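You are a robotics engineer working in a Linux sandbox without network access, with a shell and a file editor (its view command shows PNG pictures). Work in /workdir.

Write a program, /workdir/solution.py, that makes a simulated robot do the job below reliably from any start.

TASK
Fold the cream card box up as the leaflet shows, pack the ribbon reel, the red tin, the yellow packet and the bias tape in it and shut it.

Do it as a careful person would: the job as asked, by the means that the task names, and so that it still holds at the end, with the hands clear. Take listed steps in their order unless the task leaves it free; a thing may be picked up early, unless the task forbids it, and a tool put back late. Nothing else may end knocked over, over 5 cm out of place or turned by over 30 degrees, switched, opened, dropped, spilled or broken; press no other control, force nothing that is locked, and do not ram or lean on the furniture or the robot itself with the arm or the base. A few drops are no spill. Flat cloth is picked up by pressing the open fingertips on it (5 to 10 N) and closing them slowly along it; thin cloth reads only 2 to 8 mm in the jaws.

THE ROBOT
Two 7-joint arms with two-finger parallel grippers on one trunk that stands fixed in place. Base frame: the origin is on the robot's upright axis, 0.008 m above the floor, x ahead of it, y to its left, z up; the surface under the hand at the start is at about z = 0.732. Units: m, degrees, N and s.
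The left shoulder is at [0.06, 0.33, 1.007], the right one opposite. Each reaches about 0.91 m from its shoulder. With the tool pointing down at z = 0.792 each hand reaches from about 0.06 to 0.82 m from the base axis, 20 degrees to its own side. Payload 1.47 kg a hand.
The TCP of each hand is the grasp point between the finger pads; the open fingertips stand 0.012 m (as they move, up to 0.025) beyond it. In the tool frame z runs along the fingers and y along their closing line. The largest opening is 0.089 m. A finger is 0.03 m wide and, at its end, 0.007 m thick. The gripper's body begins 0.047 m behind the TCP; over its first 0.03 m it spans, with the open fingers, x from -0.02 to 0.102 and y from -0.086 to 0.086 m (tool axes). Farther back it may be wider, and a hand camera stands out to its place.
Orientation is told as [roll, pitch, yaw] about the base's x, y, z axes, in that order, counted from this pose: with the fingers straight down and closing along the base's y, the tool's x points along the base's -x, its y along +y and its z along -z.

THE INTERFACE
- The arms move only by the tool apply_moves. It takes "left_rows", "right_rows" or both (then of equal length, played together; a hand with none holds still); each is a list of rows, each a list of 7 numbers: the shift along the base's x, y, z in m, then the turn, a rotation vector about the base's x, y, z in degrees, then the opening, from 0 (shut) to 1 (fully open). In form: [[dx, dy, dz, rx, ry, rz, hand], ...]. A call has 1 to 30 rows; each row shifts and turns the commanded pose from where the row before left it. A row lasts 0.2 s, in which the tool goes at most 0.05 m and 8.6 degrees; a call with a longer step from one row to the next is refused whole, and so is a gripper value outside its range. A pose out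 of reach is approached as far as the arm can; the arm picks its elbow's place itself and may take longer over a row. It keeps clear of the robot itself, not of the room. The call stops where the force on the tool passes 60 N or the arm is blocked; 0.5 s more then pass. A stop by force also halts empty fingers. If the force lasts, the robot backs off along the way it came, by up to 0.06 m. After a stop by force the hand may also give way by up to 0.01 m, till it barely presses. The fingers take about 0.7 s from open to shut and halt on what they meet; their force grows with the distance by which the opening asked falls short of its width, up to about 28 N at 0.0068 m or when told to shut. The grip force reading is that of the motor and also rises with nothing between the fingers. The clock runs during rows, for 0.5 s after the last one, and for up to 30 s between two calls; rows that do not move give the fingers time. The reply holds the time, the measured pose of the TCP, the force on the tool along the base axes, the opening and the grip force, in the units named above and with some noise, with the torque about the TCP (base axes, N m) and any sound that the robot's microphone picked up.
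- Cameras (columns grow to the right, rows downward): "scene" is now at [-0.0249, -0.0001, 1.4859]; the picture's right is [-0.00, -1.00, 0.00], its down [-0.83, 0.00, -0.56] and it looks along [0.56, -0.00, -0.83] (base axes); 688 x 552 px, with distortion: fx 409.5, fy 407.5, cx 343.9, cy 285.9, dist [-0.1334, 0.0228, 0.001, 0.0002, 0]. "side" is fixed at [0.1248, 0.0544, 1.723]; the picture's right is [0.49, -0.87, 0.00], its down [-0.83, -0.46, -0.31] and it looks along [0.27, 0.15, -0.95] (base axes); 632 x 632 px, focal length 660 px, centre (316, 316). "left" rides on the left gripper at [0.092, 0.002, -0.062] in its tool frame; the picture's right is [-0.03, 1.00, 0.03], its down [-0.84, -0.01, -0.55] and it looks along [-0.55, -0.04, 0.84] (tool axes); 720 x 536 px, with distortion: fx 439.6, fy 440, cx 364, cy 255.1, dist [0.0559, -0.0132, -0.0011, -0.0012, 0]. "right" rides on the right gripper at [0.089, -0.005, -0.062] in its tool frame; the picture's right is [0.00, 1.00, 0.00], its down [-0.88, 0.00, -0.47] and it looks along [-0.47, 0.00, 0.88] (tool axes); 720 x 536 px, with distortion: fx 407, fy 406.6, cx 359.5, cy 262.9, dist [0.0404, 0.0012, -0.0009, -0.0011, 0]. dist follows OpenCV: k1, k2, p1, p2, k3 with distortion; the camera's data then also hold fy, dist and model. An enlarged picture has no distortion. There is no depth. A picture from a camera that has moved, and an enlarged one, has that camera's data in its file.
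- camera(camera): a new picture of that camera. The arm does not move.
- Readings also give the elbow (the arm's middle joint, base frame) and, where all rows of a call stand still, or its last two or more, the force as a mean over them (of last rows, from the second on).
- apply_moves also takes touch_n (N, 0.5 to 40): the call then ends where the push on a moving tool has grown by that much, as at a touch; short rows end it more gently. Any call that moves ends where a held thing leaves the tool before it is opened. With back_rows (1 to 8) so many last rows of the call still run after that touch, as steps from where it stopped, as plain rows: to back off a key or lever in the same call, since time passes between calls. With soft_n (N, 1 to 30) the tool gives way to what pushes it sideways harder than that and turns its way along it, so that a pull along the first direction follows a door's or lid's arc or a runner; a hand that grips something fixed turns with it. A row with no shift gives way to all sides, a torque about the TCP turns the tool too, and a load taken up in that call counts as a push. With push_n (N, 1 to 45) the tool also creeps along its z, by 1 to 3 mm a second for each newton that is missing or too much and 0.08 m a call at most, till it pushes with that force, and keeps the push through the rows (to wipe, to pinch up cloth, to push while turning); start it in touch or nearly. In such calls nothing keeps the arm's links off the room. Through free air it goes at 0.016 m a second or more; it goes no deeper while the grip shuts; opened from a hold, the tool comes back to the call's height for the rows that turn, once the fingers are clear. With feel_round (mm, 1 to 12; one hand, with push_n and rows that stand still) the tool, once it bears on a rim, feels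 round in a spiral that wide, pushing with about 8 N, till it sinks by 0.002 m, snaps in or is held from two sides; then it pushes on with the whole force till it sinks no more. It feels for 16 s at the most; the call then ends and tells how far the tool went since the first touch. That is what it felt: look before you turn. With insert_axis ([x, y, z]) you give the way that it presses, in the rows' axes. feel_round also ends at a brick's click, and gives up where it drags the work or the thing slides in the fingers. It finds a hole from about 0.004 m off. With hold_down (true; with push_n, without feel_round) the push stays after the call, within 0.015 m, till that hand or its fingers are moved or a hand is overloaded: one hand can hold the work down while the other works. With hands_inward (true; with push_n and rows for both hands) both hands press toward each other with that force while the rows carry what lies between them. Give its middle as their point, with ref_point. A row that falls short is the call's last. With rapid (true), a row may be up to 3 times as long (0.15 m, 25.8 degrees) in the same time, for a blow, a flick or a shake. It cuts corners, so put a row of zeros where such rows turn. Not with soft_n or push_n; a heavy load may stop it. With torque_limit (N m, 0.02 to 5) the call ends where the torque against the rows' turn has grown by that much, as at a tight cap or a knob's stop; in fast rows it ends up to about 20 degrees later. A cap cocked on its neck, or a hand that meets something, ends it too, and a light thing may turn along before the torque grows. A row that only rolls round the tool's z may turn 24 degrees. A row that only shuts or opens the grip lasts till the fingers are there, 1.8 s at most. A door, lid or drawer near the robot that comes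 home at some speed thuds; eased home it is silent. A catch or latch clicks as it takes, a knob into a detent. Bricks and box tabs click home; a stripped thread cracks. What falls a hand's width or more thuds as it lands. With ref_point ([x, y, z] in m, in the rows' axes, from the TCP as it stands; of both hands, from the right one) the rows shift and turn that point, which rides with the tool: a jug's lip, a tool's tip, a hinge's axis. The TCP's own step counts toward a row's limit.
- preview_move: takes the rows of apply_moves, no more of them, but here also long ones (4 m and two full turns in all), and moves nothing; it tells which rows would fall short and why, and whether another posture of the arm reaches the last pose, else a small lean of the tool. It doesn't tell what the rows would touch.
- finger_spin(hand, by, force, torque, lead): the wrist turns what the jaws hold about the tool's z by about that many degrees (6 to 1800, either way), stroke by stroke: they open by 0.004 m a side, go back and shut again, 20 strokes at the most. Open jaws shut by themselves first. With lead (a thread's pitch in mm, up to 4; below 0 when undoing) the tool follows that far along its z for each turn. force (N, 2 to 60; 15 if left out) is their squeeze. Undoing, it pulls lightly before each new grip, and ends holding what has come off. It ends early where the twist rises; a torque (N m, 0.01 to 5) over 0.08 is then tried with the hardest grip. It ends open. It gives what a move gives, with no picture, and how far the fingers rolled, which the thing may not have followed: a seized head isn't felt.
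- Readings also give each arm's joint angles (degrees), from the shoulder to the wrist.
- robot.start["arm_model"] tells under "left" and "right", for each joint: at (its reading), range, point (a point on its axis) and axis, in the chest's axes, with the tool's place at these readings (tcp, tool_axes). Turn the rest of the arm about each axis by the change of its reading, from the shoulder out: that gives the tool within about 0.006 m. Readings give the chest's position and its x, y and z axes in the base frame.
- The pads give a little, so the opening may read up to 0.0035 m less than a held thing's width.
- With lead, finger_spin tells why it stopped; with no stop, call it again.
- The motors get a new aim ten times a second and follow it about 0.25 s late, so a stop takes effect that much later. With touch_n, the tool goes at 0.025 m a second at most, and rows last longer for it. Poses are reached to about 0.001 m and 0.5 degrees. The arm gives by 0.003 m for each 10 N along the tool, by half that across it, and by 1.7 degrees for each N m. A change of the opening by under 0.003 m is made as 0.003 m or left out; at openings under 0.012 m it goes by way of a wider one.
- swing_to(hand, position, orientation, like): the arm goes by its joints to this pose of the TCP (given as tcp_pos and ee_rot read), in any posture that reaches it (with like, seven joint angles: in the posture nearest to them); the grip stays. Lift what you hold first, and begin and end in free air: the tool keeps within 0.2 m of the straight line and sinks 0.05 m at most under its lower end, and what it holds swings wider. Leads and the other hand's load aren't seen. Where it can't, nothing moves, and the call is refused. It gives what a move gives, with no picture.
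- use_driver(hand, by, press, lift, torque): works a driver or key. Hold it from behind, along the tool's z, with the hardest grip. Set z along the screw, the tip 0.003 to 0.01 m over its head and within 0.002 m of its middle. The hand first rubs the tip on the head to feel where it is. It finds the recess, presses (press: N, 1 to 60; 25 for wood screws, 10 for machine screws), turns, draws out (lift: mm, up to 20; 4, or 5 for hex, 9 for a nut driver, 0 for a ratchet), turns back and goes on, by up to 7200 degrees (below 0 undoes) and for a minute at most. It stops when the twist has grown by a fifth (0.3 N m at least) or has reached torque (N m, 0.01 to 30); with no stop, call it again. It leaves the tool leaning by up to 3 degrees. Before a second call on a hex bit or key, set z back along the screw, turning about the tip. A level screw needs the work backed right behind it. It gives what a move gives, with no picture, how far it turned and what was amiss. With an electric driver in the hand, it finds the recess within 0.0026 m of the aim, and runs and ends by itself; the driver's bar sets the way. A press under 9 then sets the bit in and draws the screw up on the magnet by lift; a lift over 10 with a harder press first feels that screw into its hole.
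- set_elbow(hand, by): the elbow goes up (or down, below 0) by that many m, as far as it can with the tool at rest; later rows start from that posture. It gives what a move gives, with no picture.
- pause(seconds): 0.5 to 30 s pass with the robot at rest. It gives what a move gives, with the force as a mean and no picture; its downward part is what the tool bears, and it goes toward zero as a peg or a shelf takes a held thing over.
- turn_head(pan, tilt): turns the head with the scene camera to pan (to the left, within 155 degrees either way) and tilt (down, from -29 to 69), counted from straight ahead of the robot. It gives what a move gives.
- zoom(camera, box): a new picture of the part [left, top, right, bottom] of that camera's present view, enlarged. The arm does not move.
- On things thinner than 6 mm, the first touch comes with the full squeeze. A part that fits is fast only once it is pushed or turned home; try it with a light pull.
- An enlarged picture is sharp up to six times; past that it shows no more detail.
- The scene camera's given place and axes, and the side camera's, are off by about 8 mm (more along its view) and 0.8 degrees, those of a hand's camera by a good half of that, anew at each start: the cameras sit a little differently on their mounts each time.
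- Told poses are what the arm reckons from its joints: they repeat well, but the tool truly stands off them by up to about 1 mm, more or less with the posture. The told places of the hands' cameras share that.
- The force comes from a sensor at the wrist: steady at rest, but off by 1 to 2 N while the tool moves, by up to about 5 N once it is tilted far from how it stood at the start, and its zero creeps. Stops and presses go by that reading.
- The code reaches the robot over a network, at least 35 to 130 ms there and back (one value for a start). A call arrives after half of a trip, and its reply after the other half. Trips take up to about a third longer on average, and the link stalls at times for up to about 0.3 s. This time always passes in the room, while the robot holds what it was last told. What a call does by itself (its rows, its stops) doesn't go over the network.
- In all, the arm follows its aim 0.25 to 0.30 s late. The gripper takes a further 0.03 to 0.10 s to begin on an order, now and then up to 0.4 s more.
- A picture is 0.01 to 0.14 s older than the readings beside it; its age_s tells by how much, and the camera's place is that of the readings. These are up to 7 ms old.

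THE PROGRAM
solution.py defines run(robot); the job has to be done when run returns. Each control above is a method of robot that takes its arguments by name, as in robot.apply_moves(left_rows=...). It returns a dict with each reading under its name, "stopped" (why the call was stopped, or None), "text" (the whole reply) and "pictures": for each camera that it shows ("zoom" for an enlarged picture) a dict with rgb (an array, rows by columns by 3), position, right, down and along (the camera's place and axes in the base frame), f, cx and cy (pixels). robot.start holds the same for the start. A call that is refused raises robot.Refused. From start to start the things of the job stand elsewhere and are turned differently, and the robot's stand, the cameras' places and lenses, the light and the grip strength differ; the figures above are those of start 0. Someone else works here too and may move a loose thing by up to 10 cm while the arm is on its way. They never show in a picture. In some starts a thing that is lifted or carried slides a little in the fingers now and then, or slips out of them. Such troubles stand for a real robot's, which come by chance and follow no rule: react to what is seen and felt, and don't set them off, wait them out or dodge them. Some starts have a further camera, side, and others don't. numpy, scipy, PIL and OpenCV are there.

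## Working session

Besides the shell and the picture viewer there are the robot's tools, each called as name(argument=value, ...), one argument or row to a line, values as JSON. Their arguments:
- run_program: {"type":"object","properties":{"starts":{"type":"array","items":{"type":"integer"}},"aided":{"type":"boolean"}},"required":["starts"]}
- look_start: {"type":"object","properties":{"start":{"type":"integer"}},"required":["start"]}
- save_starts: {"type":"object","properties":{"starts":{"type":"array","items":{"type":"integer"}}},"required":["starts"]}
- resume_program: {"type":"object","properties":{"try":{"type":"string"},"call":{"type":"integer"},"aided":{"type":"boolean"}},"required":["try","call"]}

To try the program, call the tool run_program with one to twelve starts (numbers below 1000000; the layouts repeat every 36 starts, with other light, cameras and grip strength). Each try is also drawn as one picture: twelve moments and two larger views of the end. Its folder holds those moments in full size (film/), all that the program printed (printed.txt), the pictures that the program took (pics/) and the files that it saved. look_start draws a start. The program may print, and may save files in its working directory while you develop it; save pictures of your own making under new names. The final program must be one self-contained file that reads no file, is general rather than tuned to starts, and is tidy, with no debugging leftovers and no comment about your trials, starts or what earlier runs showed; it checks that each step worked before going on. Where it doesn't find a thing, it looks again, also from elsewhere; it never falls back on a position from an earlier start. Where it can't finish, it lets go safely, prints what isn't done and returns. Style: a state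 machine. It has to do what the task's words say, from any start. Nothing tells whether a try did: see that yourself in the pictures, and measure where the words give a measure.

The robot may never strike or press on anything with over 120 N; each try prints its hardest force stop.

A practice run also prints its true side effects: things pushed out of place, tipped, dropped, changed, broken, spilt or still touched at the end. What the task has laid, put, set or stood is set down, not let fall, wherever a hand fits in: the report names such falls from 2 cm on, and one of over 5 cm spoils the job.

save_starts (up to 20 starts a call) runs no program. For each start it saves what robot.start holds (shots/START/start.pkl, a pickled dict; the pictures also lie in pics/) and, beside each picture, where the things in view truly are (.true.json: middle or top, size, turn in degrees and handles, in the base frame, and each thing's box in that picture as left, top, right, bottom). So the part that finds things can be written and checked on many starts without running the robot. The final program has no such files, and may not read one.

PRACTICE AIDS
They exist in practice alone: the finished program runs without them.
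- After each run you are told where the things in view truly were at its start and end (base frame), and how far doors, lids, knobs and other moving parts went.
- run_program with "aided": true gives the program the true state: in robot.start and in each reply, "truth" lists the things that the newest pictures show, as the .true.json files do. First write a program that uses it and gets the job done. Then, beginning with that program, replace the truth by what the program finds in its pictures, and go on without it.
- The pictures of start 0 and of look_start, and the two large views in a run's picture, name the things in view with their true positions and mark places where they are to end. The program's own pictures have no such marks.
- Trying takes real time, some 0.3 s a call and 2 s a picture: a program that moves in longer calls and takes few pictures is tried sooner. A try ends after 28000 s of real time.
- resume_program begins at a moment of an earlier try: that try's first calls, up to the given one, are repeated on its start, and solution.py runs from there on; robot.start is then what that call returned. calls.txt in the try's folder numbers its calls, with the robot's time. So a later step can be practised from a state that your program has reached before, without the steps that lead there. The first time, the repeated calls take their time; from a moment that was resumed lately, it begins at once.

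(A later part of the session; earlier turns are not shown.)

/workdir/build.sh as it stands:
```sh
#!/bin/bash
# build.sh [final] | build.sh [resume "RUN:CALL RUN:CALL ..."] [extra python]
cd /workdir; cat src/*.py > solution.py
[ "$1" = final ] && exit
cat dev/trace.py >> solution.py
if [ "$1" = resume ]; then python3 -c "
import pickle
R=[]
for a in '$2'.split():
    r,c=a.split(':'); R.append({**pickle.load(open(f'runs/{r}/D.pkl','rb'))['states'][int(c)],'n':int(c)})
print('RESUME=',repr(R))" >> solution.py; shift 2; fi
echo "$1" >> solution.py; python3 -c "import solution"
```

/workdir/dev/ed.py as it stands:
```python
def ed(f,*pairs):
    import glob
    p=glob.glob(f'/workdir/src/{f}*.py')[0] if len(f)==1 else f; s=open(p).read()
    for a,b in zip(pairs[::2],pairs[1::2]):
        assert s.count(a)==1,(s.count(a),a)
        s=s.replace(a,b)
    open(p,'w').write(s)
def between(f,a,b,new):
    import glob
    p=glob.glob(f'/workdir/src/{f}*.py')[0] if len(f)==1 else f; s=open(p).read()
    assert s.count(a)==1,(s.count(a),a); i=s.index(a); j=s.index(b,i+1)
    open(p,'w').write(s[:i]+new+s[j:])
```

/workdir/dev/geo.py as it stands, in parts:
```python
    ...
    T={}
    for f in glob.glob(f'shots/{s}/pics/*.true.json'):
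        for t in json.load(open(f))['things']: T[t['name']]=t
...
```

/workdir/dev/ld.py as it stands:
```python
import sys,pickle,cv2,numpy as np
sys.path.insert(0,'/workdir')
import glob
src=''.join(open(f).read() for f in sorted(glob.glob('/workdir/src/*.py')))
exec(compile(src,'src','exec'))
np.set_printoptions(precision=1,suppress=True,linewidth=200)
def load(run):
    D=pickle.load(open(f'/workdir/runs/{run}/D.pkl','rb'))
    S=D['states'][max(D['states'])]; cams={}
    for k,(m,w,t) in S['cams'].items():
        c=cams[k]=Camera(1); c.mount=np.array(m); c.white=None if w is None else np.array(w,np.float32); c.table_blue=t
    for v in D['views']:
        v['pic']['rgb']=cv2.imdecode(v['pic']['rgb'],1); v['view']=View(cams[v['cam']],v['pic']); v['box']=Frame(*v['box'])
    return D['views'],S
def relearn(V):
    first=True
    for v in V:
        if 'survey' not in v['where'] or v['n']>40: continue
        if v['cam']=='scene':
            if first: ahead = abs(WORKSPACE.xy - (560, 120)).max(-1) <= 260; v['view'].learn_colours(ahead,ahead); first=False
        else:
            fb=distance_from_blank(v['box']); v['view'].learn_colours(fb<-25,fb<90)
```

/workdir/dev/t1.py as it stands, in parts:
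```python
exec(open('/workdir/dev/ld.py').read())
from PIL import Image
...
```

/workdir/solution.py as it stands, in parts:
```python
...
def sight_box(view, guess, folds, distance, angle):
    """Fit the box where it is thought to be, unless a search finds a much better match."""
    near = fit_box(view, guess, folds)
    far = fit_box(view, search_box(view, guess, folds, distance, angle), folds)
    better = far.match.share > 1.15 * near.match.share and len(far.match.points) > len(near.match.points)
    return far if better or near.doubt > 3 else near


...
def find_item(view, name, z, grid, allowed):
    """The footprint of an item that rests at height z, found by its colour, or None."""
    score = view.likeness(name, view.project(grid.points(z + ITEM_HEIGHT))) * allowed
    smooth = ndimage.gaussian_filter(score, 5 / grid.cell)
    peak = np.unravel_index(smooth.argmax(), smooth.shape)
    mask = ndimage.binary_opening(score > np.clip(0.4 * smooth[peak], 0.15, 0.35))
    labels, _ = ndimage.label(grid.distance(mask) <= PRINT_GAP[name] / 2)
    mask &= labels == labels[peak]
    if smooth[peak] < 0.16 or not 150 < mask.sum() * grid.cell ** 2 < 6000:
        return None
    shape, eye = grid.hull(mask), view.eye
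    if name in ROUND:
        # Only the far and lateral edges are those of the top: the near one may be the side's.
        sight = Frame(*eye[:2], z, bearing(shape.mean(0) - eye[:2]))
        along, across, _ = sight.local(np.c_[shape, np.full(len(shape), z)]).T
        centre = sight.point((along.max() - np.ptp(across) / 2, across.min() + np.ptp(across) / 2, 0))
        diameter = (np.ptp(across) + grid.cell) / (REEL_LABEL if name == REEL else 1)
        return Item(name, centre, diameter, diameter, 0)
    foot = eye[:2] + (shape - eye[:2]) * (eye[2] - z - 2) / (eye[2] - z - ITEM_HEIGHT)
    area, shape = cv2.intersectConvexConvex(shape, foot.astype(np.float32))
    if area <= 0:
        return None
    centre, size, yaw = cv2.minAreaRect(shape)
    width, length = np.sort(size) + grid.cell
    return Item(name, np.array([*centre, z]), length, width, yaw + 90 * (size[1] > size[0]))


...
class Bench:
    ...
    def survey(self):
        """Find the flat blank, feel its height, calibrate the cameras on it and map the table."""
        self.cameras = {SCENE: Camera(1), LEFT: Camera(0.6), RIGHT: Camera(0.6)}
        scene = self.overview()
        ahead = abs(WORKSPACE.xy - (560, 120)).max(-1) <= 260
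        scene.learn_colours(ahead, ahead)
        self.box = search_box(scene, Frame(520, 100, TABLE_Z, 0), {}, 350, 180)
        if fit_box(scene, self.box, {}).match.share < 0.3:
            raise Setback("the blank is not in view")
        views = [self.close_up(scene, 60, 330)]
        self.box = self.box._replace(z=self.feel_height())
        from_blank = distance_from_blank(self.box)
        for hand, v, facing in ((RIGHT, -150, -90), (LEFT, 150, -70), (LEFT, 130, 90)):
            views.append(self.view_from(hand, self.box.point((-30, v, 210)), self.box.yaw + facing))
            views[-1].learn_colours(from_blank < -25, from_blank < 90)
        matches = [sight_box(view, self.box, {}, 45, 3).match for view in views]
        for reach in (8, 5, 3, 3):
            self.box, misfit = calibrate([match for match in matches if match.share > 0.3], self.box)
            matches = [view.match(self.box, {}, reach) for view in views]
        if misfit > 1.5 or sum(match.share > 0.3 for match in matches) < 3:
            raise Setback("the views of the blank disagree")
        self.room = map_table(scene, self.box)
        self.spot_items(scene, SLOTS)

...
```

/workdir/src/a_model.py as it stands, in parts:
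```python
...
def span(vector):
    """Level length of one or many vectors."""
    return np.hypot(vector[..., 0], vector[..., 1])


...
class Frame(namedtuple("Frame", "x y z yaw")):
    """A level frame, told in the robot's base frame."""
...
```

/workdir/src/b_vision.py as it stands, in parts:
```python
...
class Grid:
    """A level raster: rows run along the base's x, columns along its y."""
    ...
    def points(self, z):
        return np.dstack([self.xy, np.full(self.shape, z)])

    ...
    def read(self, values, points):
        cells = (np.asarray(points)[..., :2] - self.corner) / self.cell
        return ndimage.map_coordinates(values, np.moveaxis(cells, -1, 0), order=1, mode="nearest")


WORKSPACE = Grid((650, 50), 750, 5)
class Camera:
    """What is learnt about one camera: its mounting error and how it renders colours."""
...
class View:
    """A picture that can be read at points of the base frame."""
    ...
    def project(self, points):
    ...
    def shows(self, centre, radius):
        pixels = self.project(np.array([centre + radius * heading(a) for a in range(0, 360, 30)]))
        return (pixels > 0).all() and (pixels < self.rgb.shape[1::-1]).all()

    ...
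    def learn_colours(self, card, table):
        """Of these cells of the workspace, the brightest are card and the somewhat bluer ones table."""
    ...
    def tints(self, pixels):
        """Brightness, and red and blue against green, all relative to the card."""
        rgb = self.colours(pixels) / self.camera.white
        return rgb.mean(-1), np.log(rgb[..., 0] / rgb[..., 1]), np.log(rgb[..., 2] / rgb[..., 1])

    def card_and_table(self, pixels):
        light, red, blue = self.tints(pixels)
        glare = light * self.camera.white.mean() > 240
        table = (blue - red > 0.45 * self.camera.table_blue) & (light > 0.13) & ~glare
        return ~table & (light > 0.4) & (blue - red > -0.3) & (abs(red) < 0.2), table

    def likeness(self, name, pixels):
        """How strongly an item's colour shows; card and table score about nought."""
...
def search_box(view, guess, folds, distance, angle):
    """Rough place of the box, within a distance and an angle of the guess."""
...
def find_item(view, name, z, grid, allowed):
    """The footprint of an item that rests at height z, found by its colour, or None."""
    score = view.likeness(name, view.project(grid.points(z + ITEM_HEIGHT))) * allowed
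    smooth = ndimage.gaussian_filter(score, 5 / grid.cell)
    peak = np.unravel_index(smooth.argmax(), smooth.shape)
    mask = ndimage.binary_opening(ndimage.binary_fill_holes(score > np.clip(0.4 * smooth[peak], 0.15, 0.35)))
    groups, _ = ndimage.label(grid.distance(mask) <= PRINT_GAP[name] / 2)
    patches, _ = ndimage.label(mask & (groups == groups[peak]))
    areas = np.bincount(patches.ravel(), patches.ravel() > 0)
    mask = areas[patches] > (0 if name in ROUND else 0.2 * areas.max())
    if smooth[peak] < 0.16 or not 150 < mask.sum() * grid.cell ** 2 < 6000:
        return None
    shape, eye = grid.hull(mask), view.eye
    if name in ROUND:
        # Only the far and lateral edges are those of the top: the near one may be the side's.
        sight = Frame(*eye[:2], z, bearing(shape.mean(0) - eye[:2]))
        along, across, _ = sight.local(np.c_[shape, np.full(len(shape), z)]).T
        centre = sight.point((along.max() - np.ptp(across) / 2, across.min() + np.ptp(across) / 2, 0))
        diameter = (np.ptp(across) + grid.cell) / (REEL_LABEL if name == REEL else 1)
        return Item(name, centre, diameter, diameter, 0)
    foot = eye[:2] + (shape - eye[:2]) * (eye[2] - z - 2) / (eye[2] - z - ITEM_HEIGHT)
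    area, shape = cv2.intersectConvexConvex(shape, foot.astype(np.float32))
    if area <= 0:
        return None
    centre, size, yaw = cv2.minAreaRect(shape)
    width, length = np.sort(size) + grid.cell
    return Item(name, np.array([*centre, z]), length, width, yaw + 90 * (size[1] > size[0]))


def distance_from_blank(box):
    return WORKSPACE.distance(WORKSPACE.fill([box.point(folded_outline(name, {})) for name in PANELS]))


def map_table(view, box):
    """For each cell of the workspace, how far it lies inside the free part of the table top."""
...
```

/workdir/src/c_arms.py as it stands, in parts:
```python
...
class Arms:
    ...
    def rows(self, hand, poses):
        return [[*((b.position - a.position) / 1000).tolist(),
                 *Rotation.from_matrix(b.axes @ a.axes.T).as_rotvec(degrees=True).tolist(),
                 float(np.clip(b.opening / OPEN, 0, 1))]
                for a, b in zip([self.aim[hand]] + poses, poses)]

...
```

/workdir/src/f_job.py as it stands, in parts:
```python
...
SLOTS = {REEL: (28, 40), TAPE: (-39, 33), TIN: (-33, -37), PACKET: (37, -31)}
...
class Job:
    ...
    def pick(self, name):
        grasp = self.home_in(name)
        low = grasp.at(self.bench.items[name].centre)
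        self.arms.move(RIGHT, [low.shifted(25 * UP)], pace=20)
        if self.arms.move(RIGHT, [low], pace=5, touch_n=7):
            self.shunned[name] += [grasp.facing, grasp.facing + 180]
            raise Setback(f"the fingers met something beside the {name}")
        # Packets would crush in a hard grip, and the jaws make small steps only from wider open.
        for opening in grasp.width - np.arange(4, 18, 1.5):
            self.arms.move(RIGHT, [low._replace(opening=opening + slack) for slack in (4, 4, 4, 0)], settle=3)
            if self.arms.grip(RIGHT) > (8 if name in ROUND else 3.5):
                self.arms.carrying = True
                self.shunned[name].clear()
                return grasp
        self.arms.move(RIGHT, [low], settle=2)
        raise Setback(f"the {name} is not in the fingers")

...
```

```bash
cd /workdir && ls shots/100 shots/100/pics; cat dev/tmap.py; head -c 900 shots/100/pics/*scene.true.json
```

```text
shots/100:
pics
start.pkl

shots/100/pics:
000_left.json
000_left.png
000_left.true.json
000_right.json
000_right.png
000_right.true.json
000_scene.json
000_scene.png
000_scene.true.json
000_side.json
000_side.png
000_side.true.json
exec(open('dev/ld.py').read()); import json
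def truebox(T):
    t=[t for t in T if t['name']=='cream card box'][0]; c=1000*np.array(t['centre']); return Frame(c[0],c[1],c[2]-1.5,t['yaw'])
import glob
def cases():
    for s in range(36):
        st=pickle.load(open(f'shots/{s}/start.pkl','rb')); T=json.load(open(glob.glob(f'shots/{s}/pics/*scene.true.json')[0])); T=T if isinstance(T,list) else T['things']
        if s in (9,12,17,13,21,27,33,4,10,16):
            D=pickle.load(open(f'runs/054_start{s}/D.pkl','rb')); yield s,D['scene'],D['truth'],st
        else: yield s,st['pictures']['scene'],T,st
if __name__=='__main__':
  tiles=[]
  for s,pic,T,st in cases():
    tb=truebox(T); v=View(Camera(1),pic); box=search_box(v,Frame(520,100,TABLE_Z,0),{},350,180); room=map_table(v,box)
    g=Grid((550,0),500,2); allowed=WORKSPACE.read(room,g.xy)>-5; o=[]
    for n in(REEL,TIN,PACKET,TAPE):
        t=[t for t in T if t['name']==n]; it=find_item(v,n,box.z,g,allowed)
        o.append(('hid' if it is None else 'GHOST') if not t else 'NONE' if it is None else '%.0f'%span(it.centre-1000*np.array(t[0]['centre'])))
    print(s,st['head pan, tilt'],(np.array(box)-tb).round(),*o)
    im=np.clip(v.colours(v.project(WORKSPACE.points(box.z)))-10,0,255).astype(np.uint8); im[abs(room)<6]=(255,0,0)
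    im=np.ascontiguousarray(im[40:230,20:280][::-1,::-1]); cv2.putText(im,str(s),(2,14),0,.5,(0,255,0)); tiles.append(im)
  cv2.imwrite('m.png',np.vstack([np.hstack(tiles[i:i+6]) for i in range(0,36,6)])[...,::-1])
{"time_s": 0.0, "things": [{"name": "cream card box", "centre": [0.602, 0.214, 0.739], "size": [0.173, 0.163, 0.003], "yaw": -11.0, "tilt": 0, "foot_top_z": [0.737, 0.74], "box": [241, 231, 317, 287]}, {"name": "ribbon reel", "centre": [0.366, -0.017, 0.748], "size": [0.048, 0.048, 0.02], "yaw": -81.0, "tilt": 0, "foot_top_z": [0.738, 0.758], "box": [356, 322, 377, 344]}, {"name": "cream card box inside", "top": [0.602, 0.216, 0.74], "size": [0.146, 0.126], "yaw": -11.0}, {"name": "red tin", "centre": [0.468, -0.032, 0.746], "size": [0.044, 0.044, 0.017], "yaw": -63.0, "tilt": 0, "foot_top_z": [0.737, 0.755], "box": [363, 287, 381, 306]}, {"name": "yellow packet", "centre": [0.649, -0.203, 0.746], "size": [0.054, 0.035, 0.017], "yaw": -12.0, "tilt": 0, "foot_top_z": [0.737, 0.755], "box": [423, 233, 438, 252]}, {"name": "bias tape", "centre": [0.519, -0.153, 0.747], "size": [0.069, 0.033
```

```bash
cd /workdir && python3 - <<'E'
exec(open('/workdir/dev/ed.py').read())
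ed('b','ndimage.binary_opening(ndimage.binary_fill_holes(score > np.clip(0.4 * smooth[peak], 0.15, 0.35)))','ndimage.binary_opening(score > np.clip(0.4 * smooth[peak], 0.15, 0.35))')
ed('f','np.arange(4, 18, 1.5)','np.arange(4, 15, 1.5)')
E
cat > dev/tcol.py <<'E'
exec(open('/workdir/dev/ld.py').read()); import json,os
from multiprocessing import Pool
def one(s):
    st=pickle.load(open(f'shots/{s}/start.pkl','rb')); out=[]; ALL={}
    for f in glob.glob(f'shots/{s}/pics/*.true.json'): ALL.update({t['name']:t for t in json.load(open(f))['things']})
    t=ALL['cream card box']; c=1000*np.array(t['centre']); tb=Frame(c[0],c[1],c[2]-1.5,t['yaw']); fb=distance_from_blank(tb); room=None
    for cam in ('scene','right'):
        T={t['name']:t for t in json.load(open(f'shots/{s}/pics/000_{cam}.true.json'))['things']}
        v=View(Camera(1),st['pictures'][cam])
        try:
            if cam=='scene':
                ahead = abs(WORKSPACE.xy - (560, 120)).max(-1) <= 260; v.learn_colours(ahead,ahead); box=search_box(v,tb,{},60,6); room=map_table(v,box)
            else: v.learn_colours(fb<-25,fb<90)
        except Setback as e: continue
        if room is None: continue
        px=v.project(WORKSPACE.points(tb.z)); card,table=v.card_and_table(px); L,R,B=v.tints(px); m=table&(room>20)&(fb>10)
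        row=dict(s=s,cam=cam,table=(np.median(L[m]),np.median(R[m]),np.median(B[m])))
        for n in SLOTS:
            if n not in T: continue
            c=1000*np.array(T[n]['centre'])
            if not v.shows(c,40): continue
            g=Grid((550,0),500,2) if cam=='scene' else Grid(c,150,1); allowed=WORKSPACE.read(room,g.xy)>-5
            px=v.project(g.points(tb.z+18)); sc=v.likeness(n,px)*allowed; sm=ndimage.gaussian_filter(sc,5/g.cell); d=span(g.xy-c[:2])
            it=find_item(v,n,tb.z,g,allowed); near=(d<45)&(sc>.7*sm[d<45].max()); L,R,B=v.tints(px)
            row[n]=(sm[d<45].max(),sm[d>70].max(),-1 if it is None else span(it.centre-c),np.median(L[near]),np.median(R[near]),np.median(B[near]))
        out.append(row)
    return out
with Pool(2) as p: rows=sum(p.map(one,sorted(map(int,os.listdir('shots')))),[])
pickle.dump(rows,open('/tmp/rows.pkl','wb')); np.set_printoptions(precision=2)
print('table',np.percentile([r['table'] for r in rows],[0,5,50,95,100],axis=0).T)
for n in SLOTS:
    A=np.array([r[n] for r in rows if n in r]); print(n,len(A)); print(np.nanpercentile(A,[0,5,50,95,100],axis=0).T)
    for r in rows:
        if n in r and (r[n][0]<1.5*r[n][1] or not 0<=r[n][2]<35): print('  ',r['s'],r['cam'],np.array(r[n]),np.array(r['table']))
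E
OMP_NUM_THREADS=1 python3 -W ignore dev/tcol.py
```

```text
table [[ 0.35  0.46  0.58  0.68  0.74]
 [-0.3  -0.24 -0.17 -0.1  -0.06]
 [ 0.02  0.08  0.17  0.3   0.34]]
ribbon reel 124
[[ 0.36  0.44  0.59  0.72  0.74]
 [ 0.    0.    0.04  0.14  0.22]
 [ 0.29  1.94  7.91 21.65 29.43]
 [ 0.34  0.45  0.56  0.7   0.76]
 [-1.   -0.81 -0.51 -0.37 -0.28]
 [-0.25 -0.17 -0.11 -0.04 -0.01]]
bias tape 137
[[ 0.38  0.49  0.69  0.86  0.89]
 [ 0.    0.01  0.07  0.15  0.67]
 [ 0.8   2.04  8.44 20.87 39.14]
 [ 0.43  0.64  0.75  0.84  0.88]
 [ 0.05  0.07  0.12  0.17  0.24]
 [ 0.21  0.27  0.39  0.53  0.63]]
   121 scene [ 0.51  0.67 39.14  0.76  0.08  0.34] [ 0.56 -0.21  0.15]
red tin 133
[[ 0.25  0.38  0.82  0.89  0.9 ]
 [ 0.    0.    0.03  0.11  0.27]
 [ 0.58  2.06  7.8  20.96 28.75]
 [ 0.32  0.42  0.49  0.63  0.69]
 [ 0.33  0.45  0.91  1.1   1.17]
 [-0.23 -0.08  0.09  0.27  0.36]]
yellow packet 136
[[ 0.28  0.42  0.61  0.82  0.89]
 [ 0.    0.    0.03  0.13  0.45]
 [ 1.17  2.12  7.69 21.   34.06]
 [ 0.52  0.68  0.78  0.88  0.92]
 [-0.01  0.01  0.06  0.1   0.14]
 [-0.95 -0.85 -0.64 -0.4  -0.31]]
   121 scene [ 0.63  0.45 34.06  0.75  0.05 -0.65] [ 0.56 -0.21  0.15]
```

```bash
cd /workdir && python3 - <<'E'
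exec(open('/workdir/dev/ed.py').read())
ed('e','sight_box(view, self.box, {}, 45, 3)','sight_box(view, self.box, {}, 70, 6)')
E
./build.sh && python3 -m pyflakes solution.py 2>&1 | head; python3 -c "import solution"
```

```text
python3.13: No module named pyflakes
```

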